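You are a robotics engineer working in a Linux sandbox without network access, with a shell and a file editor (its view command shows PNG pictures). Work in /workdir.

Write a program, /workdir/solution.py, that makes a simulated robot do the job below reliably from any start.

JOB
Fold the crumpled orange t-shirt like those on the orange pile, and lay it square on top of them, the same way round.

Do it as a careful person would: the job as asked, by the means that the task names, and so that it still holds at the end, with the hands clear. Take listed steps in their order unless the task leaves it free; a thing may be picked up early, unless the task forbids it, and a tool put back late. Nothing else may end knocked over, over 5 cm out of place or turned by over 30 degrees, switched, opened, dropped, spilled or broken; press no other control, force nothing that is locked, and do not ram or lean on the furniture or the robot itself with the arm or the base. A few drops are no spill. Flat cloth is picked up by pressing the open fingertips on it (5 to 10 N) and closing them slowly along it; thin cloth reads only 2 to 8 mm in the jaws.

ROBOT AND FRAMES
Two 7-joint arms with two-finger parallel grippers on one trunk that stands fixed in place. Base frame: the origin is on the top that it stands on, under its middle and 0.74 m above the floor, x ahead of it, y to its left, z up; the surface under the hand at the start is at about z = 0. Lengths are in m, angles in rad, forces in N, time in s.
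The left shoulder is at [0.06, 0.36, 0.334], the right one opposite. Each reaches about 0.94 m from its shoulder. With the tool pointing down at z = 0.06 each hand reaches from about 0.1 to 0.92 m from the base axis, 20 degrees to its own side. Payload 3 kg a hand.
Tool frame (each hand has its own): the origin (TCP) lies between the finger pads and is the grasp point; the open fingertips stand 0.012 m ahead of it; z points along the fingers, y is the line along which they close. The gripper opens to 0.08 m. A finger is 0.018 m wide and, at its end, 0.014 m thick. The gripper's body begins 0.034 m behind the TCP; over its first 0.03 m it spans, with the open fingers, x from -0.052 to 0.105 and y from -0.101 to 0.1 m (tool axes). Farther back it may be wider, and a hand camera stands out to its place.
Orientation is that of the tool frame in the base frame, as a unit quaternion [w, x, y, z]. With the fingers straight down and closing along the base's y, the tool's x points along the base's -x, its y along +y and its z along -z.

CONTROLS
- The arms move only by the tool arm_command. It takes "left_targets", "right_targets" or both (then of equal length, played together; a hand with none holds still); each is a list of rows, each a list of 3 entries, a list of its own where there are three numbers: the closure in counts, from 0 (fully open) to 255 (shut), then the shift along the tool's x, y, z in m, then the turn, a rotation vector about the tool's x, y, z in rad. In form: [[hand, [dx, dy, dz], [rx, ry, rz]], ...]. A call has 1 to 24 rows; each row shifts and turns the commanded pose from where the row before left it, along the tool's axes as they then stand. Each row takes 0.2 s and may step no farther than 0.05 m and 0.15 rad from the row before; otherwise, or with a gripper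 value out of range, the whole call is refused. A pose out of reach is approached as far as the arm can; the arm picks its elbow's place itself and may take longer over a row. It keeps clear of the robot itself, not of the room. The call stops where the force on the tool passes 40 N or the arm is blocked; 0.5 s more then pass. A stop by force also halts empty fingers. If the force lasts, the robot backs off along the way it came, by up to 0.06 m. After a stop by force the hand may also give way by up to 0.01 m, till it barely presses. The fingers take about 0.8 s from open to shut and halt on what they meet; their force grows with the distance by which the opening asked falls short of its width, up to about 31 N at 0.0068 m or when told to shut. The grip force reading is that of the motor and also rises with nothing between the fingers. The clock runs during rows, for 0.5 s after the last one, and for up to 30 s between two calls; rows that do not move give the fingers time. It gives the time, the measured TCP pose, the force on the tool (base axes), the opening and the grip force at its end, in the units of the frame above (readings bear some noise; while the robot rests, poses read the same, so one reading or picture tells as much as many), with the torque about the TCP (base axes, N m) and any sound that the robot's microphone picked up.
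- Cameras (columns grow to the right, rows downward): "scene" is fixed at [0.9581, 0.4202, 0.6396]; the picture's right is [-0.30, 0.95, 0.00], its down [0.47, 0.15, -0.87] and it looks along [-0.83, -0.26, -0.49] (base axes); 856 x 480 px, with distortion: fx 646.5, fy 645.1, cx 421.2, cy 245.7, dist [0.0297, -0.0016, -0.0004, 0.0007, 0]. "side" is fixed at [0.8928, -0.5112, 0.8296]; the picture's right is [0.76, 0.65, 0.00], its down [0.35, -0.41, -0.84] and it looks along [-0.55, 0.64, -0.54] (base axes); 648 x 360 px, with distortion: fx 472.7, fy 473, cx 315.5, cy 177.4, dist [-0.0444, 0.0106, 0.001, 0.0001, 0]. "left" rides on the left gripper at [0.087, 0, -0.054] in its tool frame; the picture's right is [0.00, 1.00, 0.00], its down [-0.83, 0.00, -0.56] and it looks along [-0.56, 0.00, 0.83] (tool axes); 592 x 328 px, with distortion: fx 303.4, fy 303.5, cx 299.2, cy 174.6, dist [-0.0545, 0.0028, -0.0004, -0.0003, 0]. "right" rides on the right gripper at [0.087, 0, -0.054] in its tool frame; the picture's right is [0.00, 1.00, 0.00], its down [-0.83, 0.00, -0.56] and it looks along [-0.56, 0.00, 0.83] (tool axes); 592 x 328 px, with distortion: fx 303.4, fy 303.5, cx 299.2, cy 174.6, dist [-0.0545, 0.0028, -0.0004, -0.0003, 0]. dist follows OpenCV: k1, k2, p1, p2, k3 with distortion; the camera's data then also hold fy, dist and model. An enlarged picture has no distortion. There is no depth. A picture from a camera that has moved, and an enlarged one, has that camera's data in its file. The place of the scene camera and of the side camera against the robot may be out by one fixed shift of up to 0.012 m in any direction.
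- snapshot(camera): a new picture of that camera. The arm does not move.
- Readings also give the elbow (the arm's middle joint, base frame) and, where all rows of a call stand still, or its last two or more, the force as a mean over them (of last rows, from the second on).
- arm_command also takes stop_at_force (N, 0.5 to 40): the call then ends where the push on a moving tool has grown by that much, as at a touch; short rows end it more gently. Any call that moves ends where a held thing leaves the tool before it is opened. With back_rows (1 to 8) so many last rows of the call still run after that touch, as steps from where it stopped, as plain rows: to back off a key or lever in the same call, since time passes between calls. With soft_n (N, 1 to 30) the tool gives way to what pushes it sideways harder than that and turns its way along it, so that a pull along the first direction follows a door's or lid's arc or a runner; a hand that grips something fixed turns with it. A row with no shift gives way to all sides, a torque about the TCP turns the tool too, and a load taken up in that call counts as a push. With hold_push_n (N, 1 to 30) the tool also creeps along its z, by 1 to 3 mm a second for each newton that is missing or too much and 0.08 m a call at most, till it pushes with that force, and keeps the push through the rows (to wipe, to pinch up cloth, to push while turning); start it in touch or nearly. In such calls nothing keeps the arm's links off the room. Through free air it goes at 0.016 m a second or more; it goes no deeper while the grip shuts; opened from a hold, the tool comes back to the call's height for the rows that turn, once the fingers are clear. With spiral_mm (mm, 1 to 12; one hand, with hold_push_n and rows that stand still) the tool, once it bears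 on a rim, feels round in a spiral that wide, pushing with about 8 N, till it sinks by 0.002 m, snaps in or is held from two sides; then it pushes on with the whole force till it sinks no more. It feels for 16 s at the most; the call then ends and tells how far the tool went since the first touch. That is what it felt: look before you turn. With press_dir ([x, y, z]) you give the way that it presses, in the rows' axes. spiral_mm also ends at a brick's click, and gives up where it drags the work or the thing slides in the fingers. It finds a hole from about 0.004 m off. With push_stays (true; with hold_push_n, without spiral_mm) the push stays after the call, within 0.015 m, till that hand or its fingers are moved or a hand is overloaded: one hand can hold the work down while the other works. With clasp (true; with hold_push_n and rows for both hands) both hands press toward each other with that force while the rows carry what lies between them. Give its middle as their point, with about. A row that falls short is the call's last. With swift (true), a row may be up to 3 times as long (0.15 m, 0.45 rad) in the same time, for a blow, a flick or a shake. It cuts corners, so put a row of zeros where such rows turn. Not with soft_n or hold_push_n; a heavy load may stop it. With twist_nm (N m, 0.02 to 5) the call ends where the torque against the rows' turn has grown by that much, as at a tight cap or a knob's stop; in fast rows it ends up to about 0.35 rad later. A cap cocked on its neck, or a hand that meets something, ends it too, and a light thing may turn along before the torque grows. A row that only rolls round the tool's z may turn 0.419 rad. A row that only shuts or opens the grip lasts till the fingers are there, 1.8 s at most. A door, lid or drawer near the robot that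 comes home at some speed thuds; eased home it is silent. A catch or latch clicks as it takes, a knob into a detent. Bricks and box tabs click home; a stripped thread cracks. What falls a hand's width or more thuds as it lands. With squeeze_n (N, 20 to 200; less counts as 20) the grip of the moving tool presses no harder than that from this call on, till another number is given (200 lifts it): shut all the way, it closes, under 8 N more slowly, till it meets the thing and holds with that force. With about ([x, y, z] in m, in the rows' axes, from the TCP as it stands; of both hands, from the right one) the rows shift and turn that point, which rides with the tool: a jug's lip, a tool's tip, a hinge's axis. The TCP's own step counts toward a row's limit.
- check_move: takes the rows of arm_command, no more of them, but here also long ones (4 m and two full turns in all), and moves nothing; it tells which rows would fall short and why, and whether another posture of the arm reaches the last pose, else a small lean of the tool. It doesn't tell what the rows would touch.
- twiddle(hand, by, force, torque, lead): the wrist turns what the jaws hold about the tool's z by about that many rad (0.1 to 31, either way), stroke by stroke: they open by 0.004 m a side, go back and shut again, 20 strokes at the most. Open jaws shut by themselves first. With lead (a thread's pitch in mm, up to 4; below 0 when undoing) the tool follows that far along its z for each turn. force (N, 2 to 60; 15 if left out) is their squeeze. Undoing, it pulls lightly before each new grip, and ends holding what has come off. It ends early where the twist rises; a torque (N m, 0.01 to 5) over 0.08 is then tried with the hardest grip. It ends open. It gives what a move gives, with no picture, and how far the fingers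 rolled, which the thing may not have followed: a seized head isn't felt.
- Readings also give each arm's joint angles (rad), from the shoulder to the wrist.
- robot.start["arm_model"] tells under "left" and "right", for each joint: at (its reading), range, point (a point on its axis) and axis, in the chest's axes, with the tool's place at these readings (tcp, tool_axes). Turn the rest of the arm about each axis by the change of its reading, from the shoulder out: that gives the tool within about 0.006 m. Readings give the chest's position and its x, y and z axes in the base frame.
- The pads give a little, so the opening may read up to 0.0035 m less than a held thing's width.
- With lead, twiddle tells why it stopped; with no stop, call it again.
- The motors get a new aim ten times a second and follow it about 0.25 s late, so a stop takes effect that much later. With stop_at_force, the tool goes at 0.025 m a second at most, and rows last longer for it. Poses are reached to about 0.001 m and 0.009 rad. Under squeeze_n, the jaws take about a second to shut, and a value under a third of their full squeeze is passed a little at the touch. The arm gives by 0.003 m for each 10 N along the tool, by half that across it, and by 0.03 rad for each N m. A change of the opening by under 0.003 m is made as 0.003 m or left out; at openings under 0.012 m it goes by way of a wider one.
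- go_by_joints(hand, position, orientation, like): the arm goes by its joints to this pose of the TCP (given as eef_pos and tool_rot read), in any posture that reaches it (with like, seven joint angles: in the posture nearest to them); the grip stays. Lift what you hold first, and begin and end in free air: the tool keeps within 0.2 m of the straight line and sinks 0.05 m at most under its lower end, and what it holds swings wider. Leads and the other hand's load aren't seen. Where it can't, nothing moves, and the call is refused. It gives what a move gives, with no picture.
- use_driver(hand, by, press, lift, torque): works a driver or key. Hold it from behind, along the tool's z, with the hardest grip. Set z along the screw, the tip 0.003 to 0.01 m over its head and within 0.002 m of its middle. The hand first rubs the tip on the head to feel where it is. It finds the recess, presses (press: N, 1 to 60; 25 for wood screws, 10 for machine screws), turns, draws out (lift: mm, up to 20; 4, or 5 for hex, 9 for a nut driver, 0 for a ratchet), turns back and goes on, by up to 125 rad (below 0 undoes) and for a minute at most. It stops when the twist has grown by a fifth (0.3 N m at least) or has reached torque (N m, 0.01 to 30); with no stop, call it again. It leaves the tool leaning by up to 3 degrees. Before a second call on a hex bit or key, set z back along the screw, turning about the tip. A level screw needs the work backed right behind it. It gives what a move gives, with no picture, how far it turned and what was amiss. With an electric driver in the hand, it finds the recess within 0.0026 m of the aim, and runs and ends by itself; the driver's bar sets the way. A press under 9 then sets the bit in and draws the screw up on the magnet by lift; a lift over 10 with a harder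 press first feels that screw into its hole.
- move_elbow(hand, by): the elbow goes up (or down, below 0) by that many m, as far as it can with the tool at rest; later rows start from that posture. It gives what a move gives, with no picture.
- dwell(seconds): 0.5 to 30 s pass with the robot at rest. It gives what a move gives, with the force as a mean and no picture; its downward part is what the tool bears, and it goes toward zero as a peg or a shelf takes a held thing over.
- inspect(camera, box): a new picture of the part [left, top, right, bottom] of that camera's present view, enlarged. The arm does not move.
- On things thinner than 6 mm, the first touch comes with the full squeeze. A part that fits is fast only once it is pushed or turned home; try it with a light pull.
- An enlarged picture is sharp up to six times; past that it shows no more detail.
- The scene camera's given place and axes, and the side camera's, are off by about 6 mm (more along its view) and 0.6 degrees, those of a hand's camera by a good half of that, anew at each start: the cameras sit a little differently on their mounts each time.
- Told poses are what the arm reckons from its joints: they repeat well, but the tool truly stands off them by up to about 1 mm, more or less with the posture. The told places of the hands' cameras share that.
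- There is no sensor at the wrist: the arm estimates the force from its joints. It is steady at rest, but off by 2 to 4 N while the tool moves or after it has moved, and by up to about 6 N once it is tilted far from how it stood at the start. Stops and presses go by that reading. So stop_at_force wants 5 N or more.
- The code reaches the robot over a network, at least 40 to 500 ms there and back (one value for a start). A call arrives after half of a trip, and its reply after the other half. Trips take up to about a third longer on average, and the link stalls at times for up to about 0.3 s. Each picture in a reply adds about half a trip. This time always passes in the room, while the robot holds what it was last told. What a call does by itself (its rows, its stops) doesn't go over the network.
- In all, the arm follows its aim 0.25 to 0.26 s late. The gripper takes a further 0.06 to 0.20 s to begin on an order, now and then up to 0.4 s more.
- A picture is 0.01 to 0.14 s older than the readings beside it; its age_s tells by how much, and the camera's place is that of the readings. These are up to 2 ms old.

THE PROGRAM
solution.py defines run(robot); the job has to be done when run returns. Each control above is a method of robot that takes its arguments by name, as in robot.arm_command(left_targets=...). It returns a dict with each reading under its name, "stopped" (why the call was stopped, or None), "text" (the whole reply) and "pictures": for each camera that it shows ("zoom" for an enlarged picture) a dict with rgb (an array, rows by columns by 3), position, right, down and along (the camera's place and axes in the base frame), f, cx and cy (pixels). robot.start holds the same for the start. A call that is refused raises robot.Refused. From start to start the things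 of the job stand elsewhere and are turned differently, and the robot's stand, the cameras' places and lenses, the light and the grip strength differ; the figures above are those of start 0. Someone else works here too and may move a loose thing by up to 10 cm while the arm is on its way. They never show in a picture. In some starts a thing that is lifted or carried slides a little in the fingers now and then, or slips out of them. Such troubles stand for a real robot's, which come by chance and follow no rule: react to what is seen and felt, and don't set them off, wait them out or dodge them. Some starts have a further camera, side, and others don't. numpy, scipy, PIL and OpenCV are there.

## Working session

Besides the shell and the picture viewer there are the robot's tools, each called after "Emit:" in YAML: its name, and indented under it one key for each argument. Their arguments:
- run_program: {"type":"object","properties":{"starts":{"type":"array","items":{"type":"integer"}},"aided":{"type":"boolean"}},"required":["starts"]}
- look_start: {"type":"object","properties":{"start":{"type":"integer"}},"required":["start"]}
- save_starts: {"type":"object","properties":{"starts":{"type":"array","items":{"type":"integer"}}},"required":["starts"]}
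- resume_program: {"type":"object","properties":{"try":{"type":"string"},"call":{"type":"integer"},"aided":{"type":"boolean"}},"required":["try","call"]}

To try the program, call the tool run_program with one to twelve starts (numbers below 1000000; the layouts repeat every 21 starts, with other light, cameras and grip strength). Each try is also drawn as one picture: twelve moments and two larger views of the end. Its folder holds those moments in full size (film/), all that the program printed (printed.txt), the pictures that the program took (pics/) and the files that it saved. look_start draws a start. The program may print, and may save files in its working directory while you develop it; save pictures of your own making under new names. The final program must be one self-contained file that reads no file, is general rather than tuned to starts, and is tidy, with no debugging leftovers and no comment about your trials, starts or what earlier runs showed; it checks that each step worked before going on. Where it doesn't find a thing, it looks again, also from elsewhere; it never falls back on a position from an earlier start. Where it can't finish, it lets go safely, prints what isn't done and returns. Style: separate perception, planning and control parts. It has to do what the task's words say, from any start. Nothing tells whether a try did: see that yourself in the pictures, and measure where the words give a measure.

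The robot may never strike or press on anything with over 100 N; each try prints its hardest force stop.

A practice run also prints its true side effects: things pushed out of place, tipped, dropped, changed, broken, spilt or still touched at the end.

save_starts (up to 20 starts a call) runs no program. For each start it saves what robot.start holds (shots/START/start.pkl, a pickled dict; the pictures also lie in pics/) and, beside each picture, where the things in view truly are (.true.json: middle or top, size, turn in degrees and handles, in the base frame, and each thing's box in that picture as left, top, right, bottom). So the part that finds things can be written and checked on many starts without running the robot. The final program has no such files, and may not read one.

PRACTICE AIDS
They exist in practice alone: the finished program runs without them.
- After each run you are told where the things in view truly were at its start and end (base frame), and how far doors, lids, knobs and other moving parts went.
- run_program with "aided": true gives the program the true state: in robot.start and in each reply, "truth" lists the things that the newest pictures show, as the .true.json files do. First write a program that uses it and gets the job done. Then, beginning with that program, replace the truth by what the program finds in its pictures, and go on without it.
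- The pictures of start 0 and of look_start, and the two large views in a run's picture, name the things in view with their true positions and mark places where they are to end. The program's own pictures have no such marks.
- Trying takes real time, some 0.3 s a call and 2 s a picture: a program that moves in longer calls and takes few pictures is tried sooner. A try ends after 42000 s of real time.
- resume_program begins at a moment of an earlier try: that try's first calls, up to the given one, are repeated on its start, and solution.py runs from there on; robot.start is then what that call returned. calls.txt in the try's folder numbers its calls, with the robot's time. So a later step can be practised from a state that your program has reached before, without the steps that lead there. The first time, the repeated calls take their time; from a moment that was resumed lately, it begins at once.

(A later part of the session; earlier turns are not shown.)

```bash
cd /workdir; cat dev/study.py dev/h2.py; cat /tmp/f2.py; cat /tmp/s6.py; cat dev/tp.py; ls runs
```

```text
"""cloth-only study of lays: kinematics ignored"""
import sys,os; os.environ['OMP_NUM_THREADS']=os.environ['OPENBLAS_NUM_THREADS']='1'
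sys.path.insert(0,'/workdir/dev')
import mock,numpy as np,cv2,pickle
from scipy.spatial.transform import Rotation as Rot
exec(open('/workdir/src/a_head.py').read()+open('/workdir/src/b_percept.py').read()+open('/workdir/src/c_plan.py').read())
class Free:
    def __init__(s,seed,flat,**kw):
        s.r=r=mock.Robot(seed,None,flat=flat,**kw); r.table=(-.5,1.5,-1.2,1.2); r.pile=np.array([3.,3.]); s.pose={}; s.shots=[]
        for k in SIDES: s.put(k,[.4,SIGN[k]*.4,.5,0,0,0])
        r.wait(.3)
    def put(s,k,p):
        h=s.r.H[k]; p=s.pose[k]=np.array(p,float); R=attitude(p[3],p[4:])
        for a in('p','m','ap'): h[a]=p[:3].copy()
        for a in('R','mR','aR'): h[a]=R.copy()
    def go(s,goal,speed=.35,T=None,ease=False):
        old={k:s.pose[k].copy() for k in goal}; goal={k:np.array(v,float) for k,v in goal.items()}
        T=T or max(.2,max(np.linalg.norm(goal[k][:3]-old[k][:3]) for k in goal)/speed); n=int(T*100)
        for i in range(1,n+1):
            f=(1-np.cos(np.pi*i/n))/2 if ease else i/n
            for k in goal: p=s.pose[k]=old[k]+(goal[k]-old[k])*f; h=s.r.H[k]; h['ap']=p[:3].copy(); h['aR']=attitude(p[3],p[4:])
            s.r.tick()
    def jaws(s,w,t=.6,sides=SIDES):
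        for k in sides: s.r.H[k]['cw']=w
        s.r.wait(t)
    def pinch(s,spots,opening=.05):
        for k,(p,yaw) in spots.items(): s.put(k,[*p,.06,yaw,0,0]); s.r.H[k]['w']=s.r.H[k]['cw']=opening
        s.go({k:[*p,.011,yaw,0,0] for k,(p,yaw) in spots.items()},T=.3); s.r.wait(.5); s.jaws(0,sides=spots)
    def release(s,sides=SIDES):
        s.r.wait(.6); s.jaws(.035,.4,sides); s.go({k:s.pose[k]+[0,0,.15,0,0,0] for k in sides},.25); s.r.wait(.4)
        for k in sides: s.put(k,[.4,SIGN[k]*.9,.5,0,0,0])
        s.r.wait(.3)
    def mark(s,name): return s.r.c.x[s.r.c.marks[name],:2].astype(float)
    def inward(s,p,rad=.04): x=s.r.c.x[:,:2]; return unit(x[np.linalg.norm(x-p,axis=1)<rad].mean(0)-p)
    def cam(s,p,at_,f,W=240,H=240,up=(0,0,1)):
        p=np.array(p,float); a=unit(np.array(at_)-p); r=unit(np.cross(a,up)); c=s.r.c
        caps=mock.kin.capsules; mock.kin.capsules=lambda k,q:[]
        im=s.r.render(dict(position=p,right=r,down=np.cross(a,r),along=a,f=f,cx=W/2,cy=H/2),W,H); mock.kin.capsules=caps
        s.shots.append(np.clip(im,0,255).astype(np.uint8))
    def top(s,label='',zoom=1):
        m=(s.r.c.x[:,:2].min(0)+s.r.c.x[:,:2].max(0))/2; s.cam([*m,1.5],[*m,0],540*zoom,up=(1,0,0)); cv2.putText(s.shots[-1],label,(2,12),0,.4,(255,255,0),1)
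    def front(s): m=s.r.c.x[:,:3].mean(0); s.cam(m+[1.2,.5,.4],m,480)
def grid(rows,f):
    n=max(map(len,rows)); cv2.imwrite(f,np.vstack([np.hstack(r+[r[0]*0]*(n-len(r))) for r in rows])[:,:,::-1])
def pmap(fn,args):
    import multiprocessing as mp
    with mp.Pool(2) as p: return p.starmap(fn,args,1)
def lay(F,names,depth,way,inset=.022,drag=.05,bounce=True,shots=True,mid=None):
    P={k:F.mark(n) for k,n in zip(SIDES,names)}; I={k:F.inward(P[k]) for k in P}; S={k:(P[k]+inset*I[k],heading(I[k])) for k in P}; F.pinch(S)
    c=F.r.c; d=np.linalg.norm(c.rest[F.r.H['left']['held'][0],:2].mean(0)-c.rest[F.r.H['right']['held'][0],:2].mean(0))-.003; swing=wrapped(np.pi/2-heading(S['left'][0]-S['right'][0]))
    Y={k:S[k][1]+swing+wrapped(2*(-SIGN[k]*np.pi/2-swing-S[k][1]))/2 for k in S}
    K=lambda x,z,pitch=0,toe=0,w=d:{k:[x,SIGN[k]*w/2,z,Y[k]-SIGN[k]*way*toe,-way*pitch,0] for k in SIDES}
    x0=.55-way*.25
    F.go({k:[*(S[k][0]*.75+np.array([x0,SIGN[k]*d/2])*.25),.55*depth,S[k][1]*.75+Y[k]*.25,0,0] for k in S}); F.go(K(x0,depth+.07,w=d-.04)); F.go(K(x0,depth+.07),T=1.2); F.r.wait(.7)
    if mid: mid(F,K,x0,depth,way)
    elif bounce: F.go(K(x0,depth+.16),.7); F.go(K(x0,depth+.07),.7)
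    F.go(K(x0,depth+.03),.2)
    if shots: F.front()
    e=x0+way*(depth+drag); F.go(K(e-way*.08,.07,.3)); F.go(K(e,.02,.25,.4),.15); F.release()
def flatness(F):
    c=F.r.c; X=c.x[:,:2]-c.x[:,:2].mean(0); R=c.rest[:,:2]-c.rest[:,:2].mean(0); U,_,Vt=np.linalg.svd(R.T@X); return np.linalg.norm(R@U@Vt-X,axis=1).max()
def fold(F,S,E,turns,z0=.024,path=((.25,.2),(.55,.26),(1,0)),speed=.2,opening=.05):
    F.pinch(S,opening)
    for f,h in path:
        F.go({k:[*(S[k][0]+f*(E[k]-S[k][0])),z0+h*np.linalg.norm(E[k]-S[k][0]),S[k][1]+turns[k]*f,*(-unit(E[k]-S[k][0])*.3*f)] for k in S},speed)
    F.release()
def packet(bendk,layers,shots=True):
    F=Free(1,(.55,0,-1.5708,False),bendk=bendk,layers=layers)
    for sg in (-1,1):
        g=max('+-',key=lambda g:sg*F.mark('hem'+g)[1]); S={}; E={}
        for k,n,w in zip(SIDES,('hem','tip'),(.108,.123)): p=F.mark(n+g); i=F.inward(p); S[k]=(p+.02*i,heading(i)); E[k]=np.array([S[k][0][0],2*sg*w-S[k][0][1]])
        fold(F,S,E,{'left':sg*np.pi/2,'right':0})
    if shots: F.top('strip %.3f L%d'%(bendk,layers))
    x=F.r.c.x; lo,hi=x[:,0].min(),x[:,0].max(); S={k:(np.array([lo+.02,SIGN[k]*.08]),np.pi/2) for k in SIDES}; E={k:np.array([hi-.04,S[k][0][1]]) for k in S}
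    fold(F,S,E,dict.fromkeys(SIDES,0),z0=.03)
    if shots: F.top('%s'%np.ptp(F.r.c.x[:,:3],axis=0).round(3),1.8)
    return F
import sys; sys.path.insert(0,'/workdir/dev')
from study import *
import copy
def hang(F,names,depth,span=None,inset=.022,x0=.3,opening=.05,less=.006):
    P={k:F.mark(n) for k,n in zip(SIDES,names)}; I={k:F.inward(P[k]) for k in P}; S={k:(P[k]+inset*I[k],heading(I[k])) for k in P}; F.pinch(S,opening)
    c=F.r.c; A,B=(c.rest[F.r.H[k]['held'][0],:2] for k in SIDES)
    span=span or np.linalg.norm(A[:,None]-B,axis=2).min()+.018-less
    swing=wrapped(np.pi/2-heading(S['left'][0]-S['right'][0])); Y={k:S[k][1]+swing+wrapped(2*(-SIGN[k]*np.pi/2-swing-S[k][1]))/2 for k in S}
    K=lambda x,z,pitch=0,toe=0,y=0,w=span:{k:[x,y+SIGN[k]*w/2,z,Y[k]-SIGN[k]*toe,-pitch,0] for k in SIDES}
    F.go({k:[*(S[k][0]*.6+np.array([x0+.1,SIGN[k]*span*.42])*.4),.55*depth,S[k][1]*.6+Y[k]*.4,0,0] for k in S}); F.go(K(x0,depth+.07,w=span-.05)); F.r.wait(.7);F.go(K(x0,depth+.07),T=1.4); F.r.wait(.6)
    return K
def run(F,K,path):
    for x,z,p,t,y,v in path: F.go(K(x,z,p,t,y),v,ease=v==.151)
    F.release()
END=[(.63,.07,.3,0,0,.3),(.68,.02,.25,.4,0,.15)]
CASES=[(.005,.5,.5),(.008,.5,.5),(.006,.8,.4),(.006,.4,.8),(.007,.7,.7),(.004,.4,.4)]
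def order(F,n): return [n+g for g in sorted('+-',key=lambda g:-F.mark(n+g)[1])]
def snap(F,t): F.top(t,.9); return F.shots[-1][:-10,10:-10]
def tint(F):
    t=F.r.tex; u,v=np.meshgrid(np.arange(-400,400)/1000,np.arange(0,600)/1000); d=SHIRT.distance(np.dstack([u,v]))
    t[0]*=np.float32([1.2,1.7,1.2]); t[:,d>-.005]*=.35; t[:,abs(abs(u)-.105)<.0015]=(40,40,200); t[:,abs(v-.2375)<.0015]=(40,40,200); return F
def side(F,sg,mid,w=(.108,.123),names=('hem','tip'),spread=0.,turn=1,**kw):
    g=max('+-',key=lambda g:sg*(F.mark('hem'+g)[1]-mid)); S={}; E={}
    for k,n,ww in zip(SIDES,names,w): p=F.mark(n+g); i=F.inward(p); S[k]=(p+.022*i,heading(i)); E[k]=np.array([S[k][0][0]+SIGN[k]*spread/2,2*(mid+sg*ww)-S[k][0][1]])
    fold(F,S,E,{'left':-sg*np.pi/2*turn,'right':0},**kw)
import sys,os,time; os.environ['OMP_NUM_THREADS']=os.environ['OPENBLAS_NUM_THREADS']='1'
import pickle
exec(''.join(open('/workdir/src/'+f).read() for f in('a_head.py','b_percept.py','c_plan.py')))
M=ArmModel(pickle.load(open('/workdir/shots/0/start.pkl','rb')))
POS=[k.wanted for k in Planner.look_keys().values()]; Q=np.array([[.49,-.3,0,1.5,0,2.2,.49]]*2)
def fit(r,pile):
    F=RouteFitter(M,r,POS,Q,pile); ok=F.fit(); w=F.worst
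    return '%5.1f'%r.cost if ok else 'X%.0f k%d l%.1f'%(w.max(),w.max(0).argmax(),F.times[w.max(1).argmax()])
def hemlay(P,spots,hem,mid):
    route=Route(); grasps=P._reach(route,spots); pts={k:s.point for k,s in spots.items()}; swing=wrapped(np.pi/2-heading(pts['left']-pts['right']))
    def yaw(side,share=1,extra=0):
        return share*(swing+wrapped(2*(-SIGN[side]*np.pi/2-swing-heading(spots[side].inward)))/2)+extra
    def keys(x,z,pitch=0,toe=0,slack=HOLDING): return {k:Key((x,mid+SIGN[k]*.15,z),yaw(k,extra=SIGN[k]*toe),AHEAD*pitch,slack,grasps[k]) for k in SIDES}
    c=(pts['left']+pts['right'])/2; hang=keys(.5,.53,slack=LOOSE)
    route.add('lift',{k:Key(at(.6*c+.4*np.array([.5,mid])+turned(pts[k]-c,.4*swing)*.85,.27),yaw(k,.4),grasp=grasps[k],play=.02) for k in SIDES})
    route.add('lift',hang); route.add('lay',keys(hem+.55,.5,.6,slack=LOOSE)); route.add('lay',keys(hem+.09,.07,0)); route.add('lay',keys(hem+.015,.02,0,.4))
    return P._finish(route)
def one(px,py):
    pile=Box(np.array([px,py]),0.,np.array([.23,.2])); P=Planner(pile); out=[]
    hem=min(.24,px+.37-.49); mid=min(0,py-.38); pt=lambda u,v:np.array([hem+v,mid+u]); up=AHEAD; ac=LEFTWARD
    for case in(1,-1):
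        m=min(0,py-.145-.27); far=np.array([min(.68,px+.34)+.015,m+case*.182]); U=np.array([-.255,-case*.967]); A=np.array([.967,-case*.255])
        S=[Spot.at_corner(far,unit(U-A)),Spot.at_corner(far-A*.35,unit(U+A))]
        for o in(1,-1): out.append(('AB'[case<0]+('Lf' if o>0 else 'Ln'),fit(hemlay(P,dict(zip(SIDES[::o],S)),hem,mid),pile)))
    def spots(sg): return [Spot.at_corner(pt(sg*.175,0),unit(up-sg*ac)),Spot.at_corner(pt(sg*.268,.353),unit(-sg*ac-.1*up))]
    for sg in(1,-1):
      for o in(1,-1):
        S=dict(zip(SIDES[::o],spots(sg))); E={k:s.point-2*ac*((s.point-pt(sg*.115,0))@ac) for k,s in S.items()}
        out.append(('s%+d%s'%(sg,'Ln' if o>0 else 'Lf'),fit(P.fold(S,E,dict(zip(SIDES[::o],(wrapped(heading(up+sg*ac)-heading(up-sg*ac)),0)))),pile)))
    S={k:Spot(pt(SIGN[k]*.078,.018),ac,.003) for k in SIDES}; E={k:s.point+up*.42 for k,s in S.items()}
    out.append(('half',fit(P.fold(S,E,dict.fromkeys(SIDES,0)),pile)))
    print(px,py,' | '.join('%s %s'%o for o in out),flush=True)
import multiprocessing as mp
with mp.Pool(2) as p: p.starmap(one,[(.32,.33),(.32,.38),(.37,.38),(.27,.53)],1)
import sys; sys.path.insert(0,'/workdir/dev')
from h2 import *
def sides(F,w=(.108,.123)):
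    mid=(F.mark('neck+')+F.mark('neck-')+F.mark('hem+')+F.mark('hem-'))[1]/4
    for sg in (-1,1):
        g=max('+-',key=lambda g:sg*F.mark('hem'+g)[1]); S={}; E={}
        for k,n,ww in zip(SIDES,('hem','tip'),w): p=F.mark(n+g); i=F.inward(p); S[k]=(p+.022*i,heading(i)); E[k]=np.array([S[k][0][0],2*(mid+sg*ww)-S[k][0][1]])
        fold(F,S,E,{'left':-sg*np.pi/2,'right':0})
    return mid
def half(F,mid,short=.04,across=.078):
    x=F.r.c.x; lo=x[:,0].min(); S={}
    for k in SIDES: y=mid+SIGN[k]*across; S[k]=(np.array([x[abs(x[:,1]-y)<.012,0].max()-.015,y]),np.pi/2)
    fold(F,S,{k:np.array([lo+short,S[k][0][1]]) for k in S},dict.fromkeys(SIDES,0),z0=.03)
def place(F,mid,across=.068):
    x=F.r.c.x; hi,lo=x[:,0].max(),x[:,0].min(); L=hi-lo-.035; F.r.pile=np.array([.2,.45]); F.r.pile_yaw=np.pi
    S={k:(np.array([hi-.017,mid+SIGN[k]*across]),0.) for k in SIDES}; F.pinch(S)
    K=lambda x,y,z,p=0:{k:[x,y+SIGN[k]*across,z,0,p,0] for k in SIDES}
    F.go(K(hi-.017-.45*L,mid,.75*L),.3); F.go(K(hi-.017-.45*L,mid,.125+L),.25); F.front(); e=.2-(hi-lo)/2+.045
    F.go(K(e+L+.01,.45,.105+L,.3),.2,ease=True); F.r.wait(.5); F.go(K(e+.06,.45,.115,.45),.2); F.go(K(e,.45,.075,.3),.1); F.release()
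def one(bendk,mu,mt,layers=1):
    F=Free(1,(.45,0,-1.57,True),bendk=bendk,mu=mu,mu_table=mt,layers=layers); K=hang(F,order(F,'hem'),.46,less=-.004); run(F,K,[(.14,.5,0,0,0,.151)]+END); snap(F,'lay')
    mid=sides(F); F.top('strip %s'%np.ptp(F.r.c.x[:,:3],axis=0).round(3),1.1); half(F,mid); F.top('%s'%np.ptp(F.r.c.x[:,:3],axis=0).round(3),1.8)
    place(F,mid); F.top('%s'%np.ptp(F.r.c.x[:,:3],axis=0).round(3),1.8); print(bendk,F.r.verdict()); return F.shots
if __name__=='__main__': grid(pmap(one,CASES[:5]+[(.006,.5,.5,2)]),'/tmp/a.png')
import sys,glob,os,re,time; sys.path.insert(0,'/workdir/dev')
import geo
exec(open('/workdir/src/a_head.py').read()+open('/workdir/src/b_percept.py').read())
def load(f):
    c=geo.load(f); return {k:(np.array(v) if isinstance(v,list) else v) for k,v in c.items()}
BOX=(0.06,0.76,-0.45,0.45)
def px(p,box=BOX): return (int((box[3]-p[1])/0.002),int((box[1]-p[0])/0.002))
def draw(pics,S=None,pile=None,box=BOX,label=''):
    A,B=geo.ortho(pics[0],*box,res=0.002,z=.005),geo.ortho(pics[1],*box,res=0.002,z=.005); w=A.shape[1]//2; im=np.ascontiguousarray(np.hstack([A[:,:w],B[:,w:]]))
    if pile is not None: cv2.polylines(im,[np.array([px(pile.point(a*pile.size[0]/2,b*pile.size[1]/2),box) for a,b in((1,1),(1,-1),(-1,-1),(-1,1))])],True,(0,255,255),1)
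    if S is not None:
        cv2.polylines(im,[np.array([px(p,box) for p in creased(S.lie,SHIRT.samples(300))])],True,(0,0,255),1)
        for name in('hem','sleeve'):
            for sg in(1,-1):
                c=S.corner(name,sg); col=(0,255,0) if c.doubt<5 else (255,0,0); cv2.circle(im,px(c.point,box),4,col,1); cv2.putText(im,name[0]+('?' if not S.left else 'L' if sg==S.left else 'R'),px(c.point-c.inward*.03,box),0,.45,col,1)
        label+=' mis %.1f un %.0f loss %.0f A %.2f'%(S.misfit*1e3,S.unevenness()*1e3,S.lie[5]*1e3,S.region.area/SHIRT.area)
    cv2.putText(im,label,(4,14),0,0.45,(255,255,255),1); return im
def sheet(ims,f,n=4):
    ims=ims+[ims[0]*0]*(-len(ims)%n); cv2.imwrite(f,np.vstack([np.hstack(ims[i:i+n]) for i in range(0,len(ims),n)])[:,:,::-1])
def looks(d):
    for f in sorted(glob.glob(d+'/pics/*_left.png')):
        n=int(os.path.basename(f)[:3]); g=f'{d}/pics/{n+1:03d}_right.png'
        if n and os.path.exists(g):
            p=[load(f),load(g)]
            if min(c['position'][2] for c in p)>0.5: yield n,p
if __name__=='__main__':
    ims=[]
    for d in sys.argv[2:]:
        pile=None
        for n,pics in looks(d):
            t=time.time(); v=View(pics); r=find_pile(v); pile=r[0] if r else pile; t1=time.time()
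            sh=find_shirt(v,pile or Box(np.array([.35,.6]),0,np.array([.25,.25]))); t2=time.time(); S=Shirt(*sh) if sh else None
            print(d[-8:],n,r and (r[0].centre.round(3),round(np.degrees(r[0].angle),1),r[0].size.round(3)),'%.2f %.2f %.2f'%(t1-t,t2-t1,time.time()-t2))
            if sh and sh[0].area>.035 or not sh: ims.append(draw(pics,S,pile,label=f'{d.split("start")[-1][-3:]}/{n}'))
    sheet(ims,sys.argv[1])
003_start0
004_start1
004_start10
004_start11
004_start2
004_start20
004_start3
004_start4
004_start5
004_start6
004_start7
004_start8
004_start9
005_start0
005_start14
005_start16
005_start18
005_start2
005_start9
006_start0
006_start1
006_start2
006_start20
006_start7
006_start8
007_start1
007_start11
007_start12
007_start3
007_start4
007_start9
```

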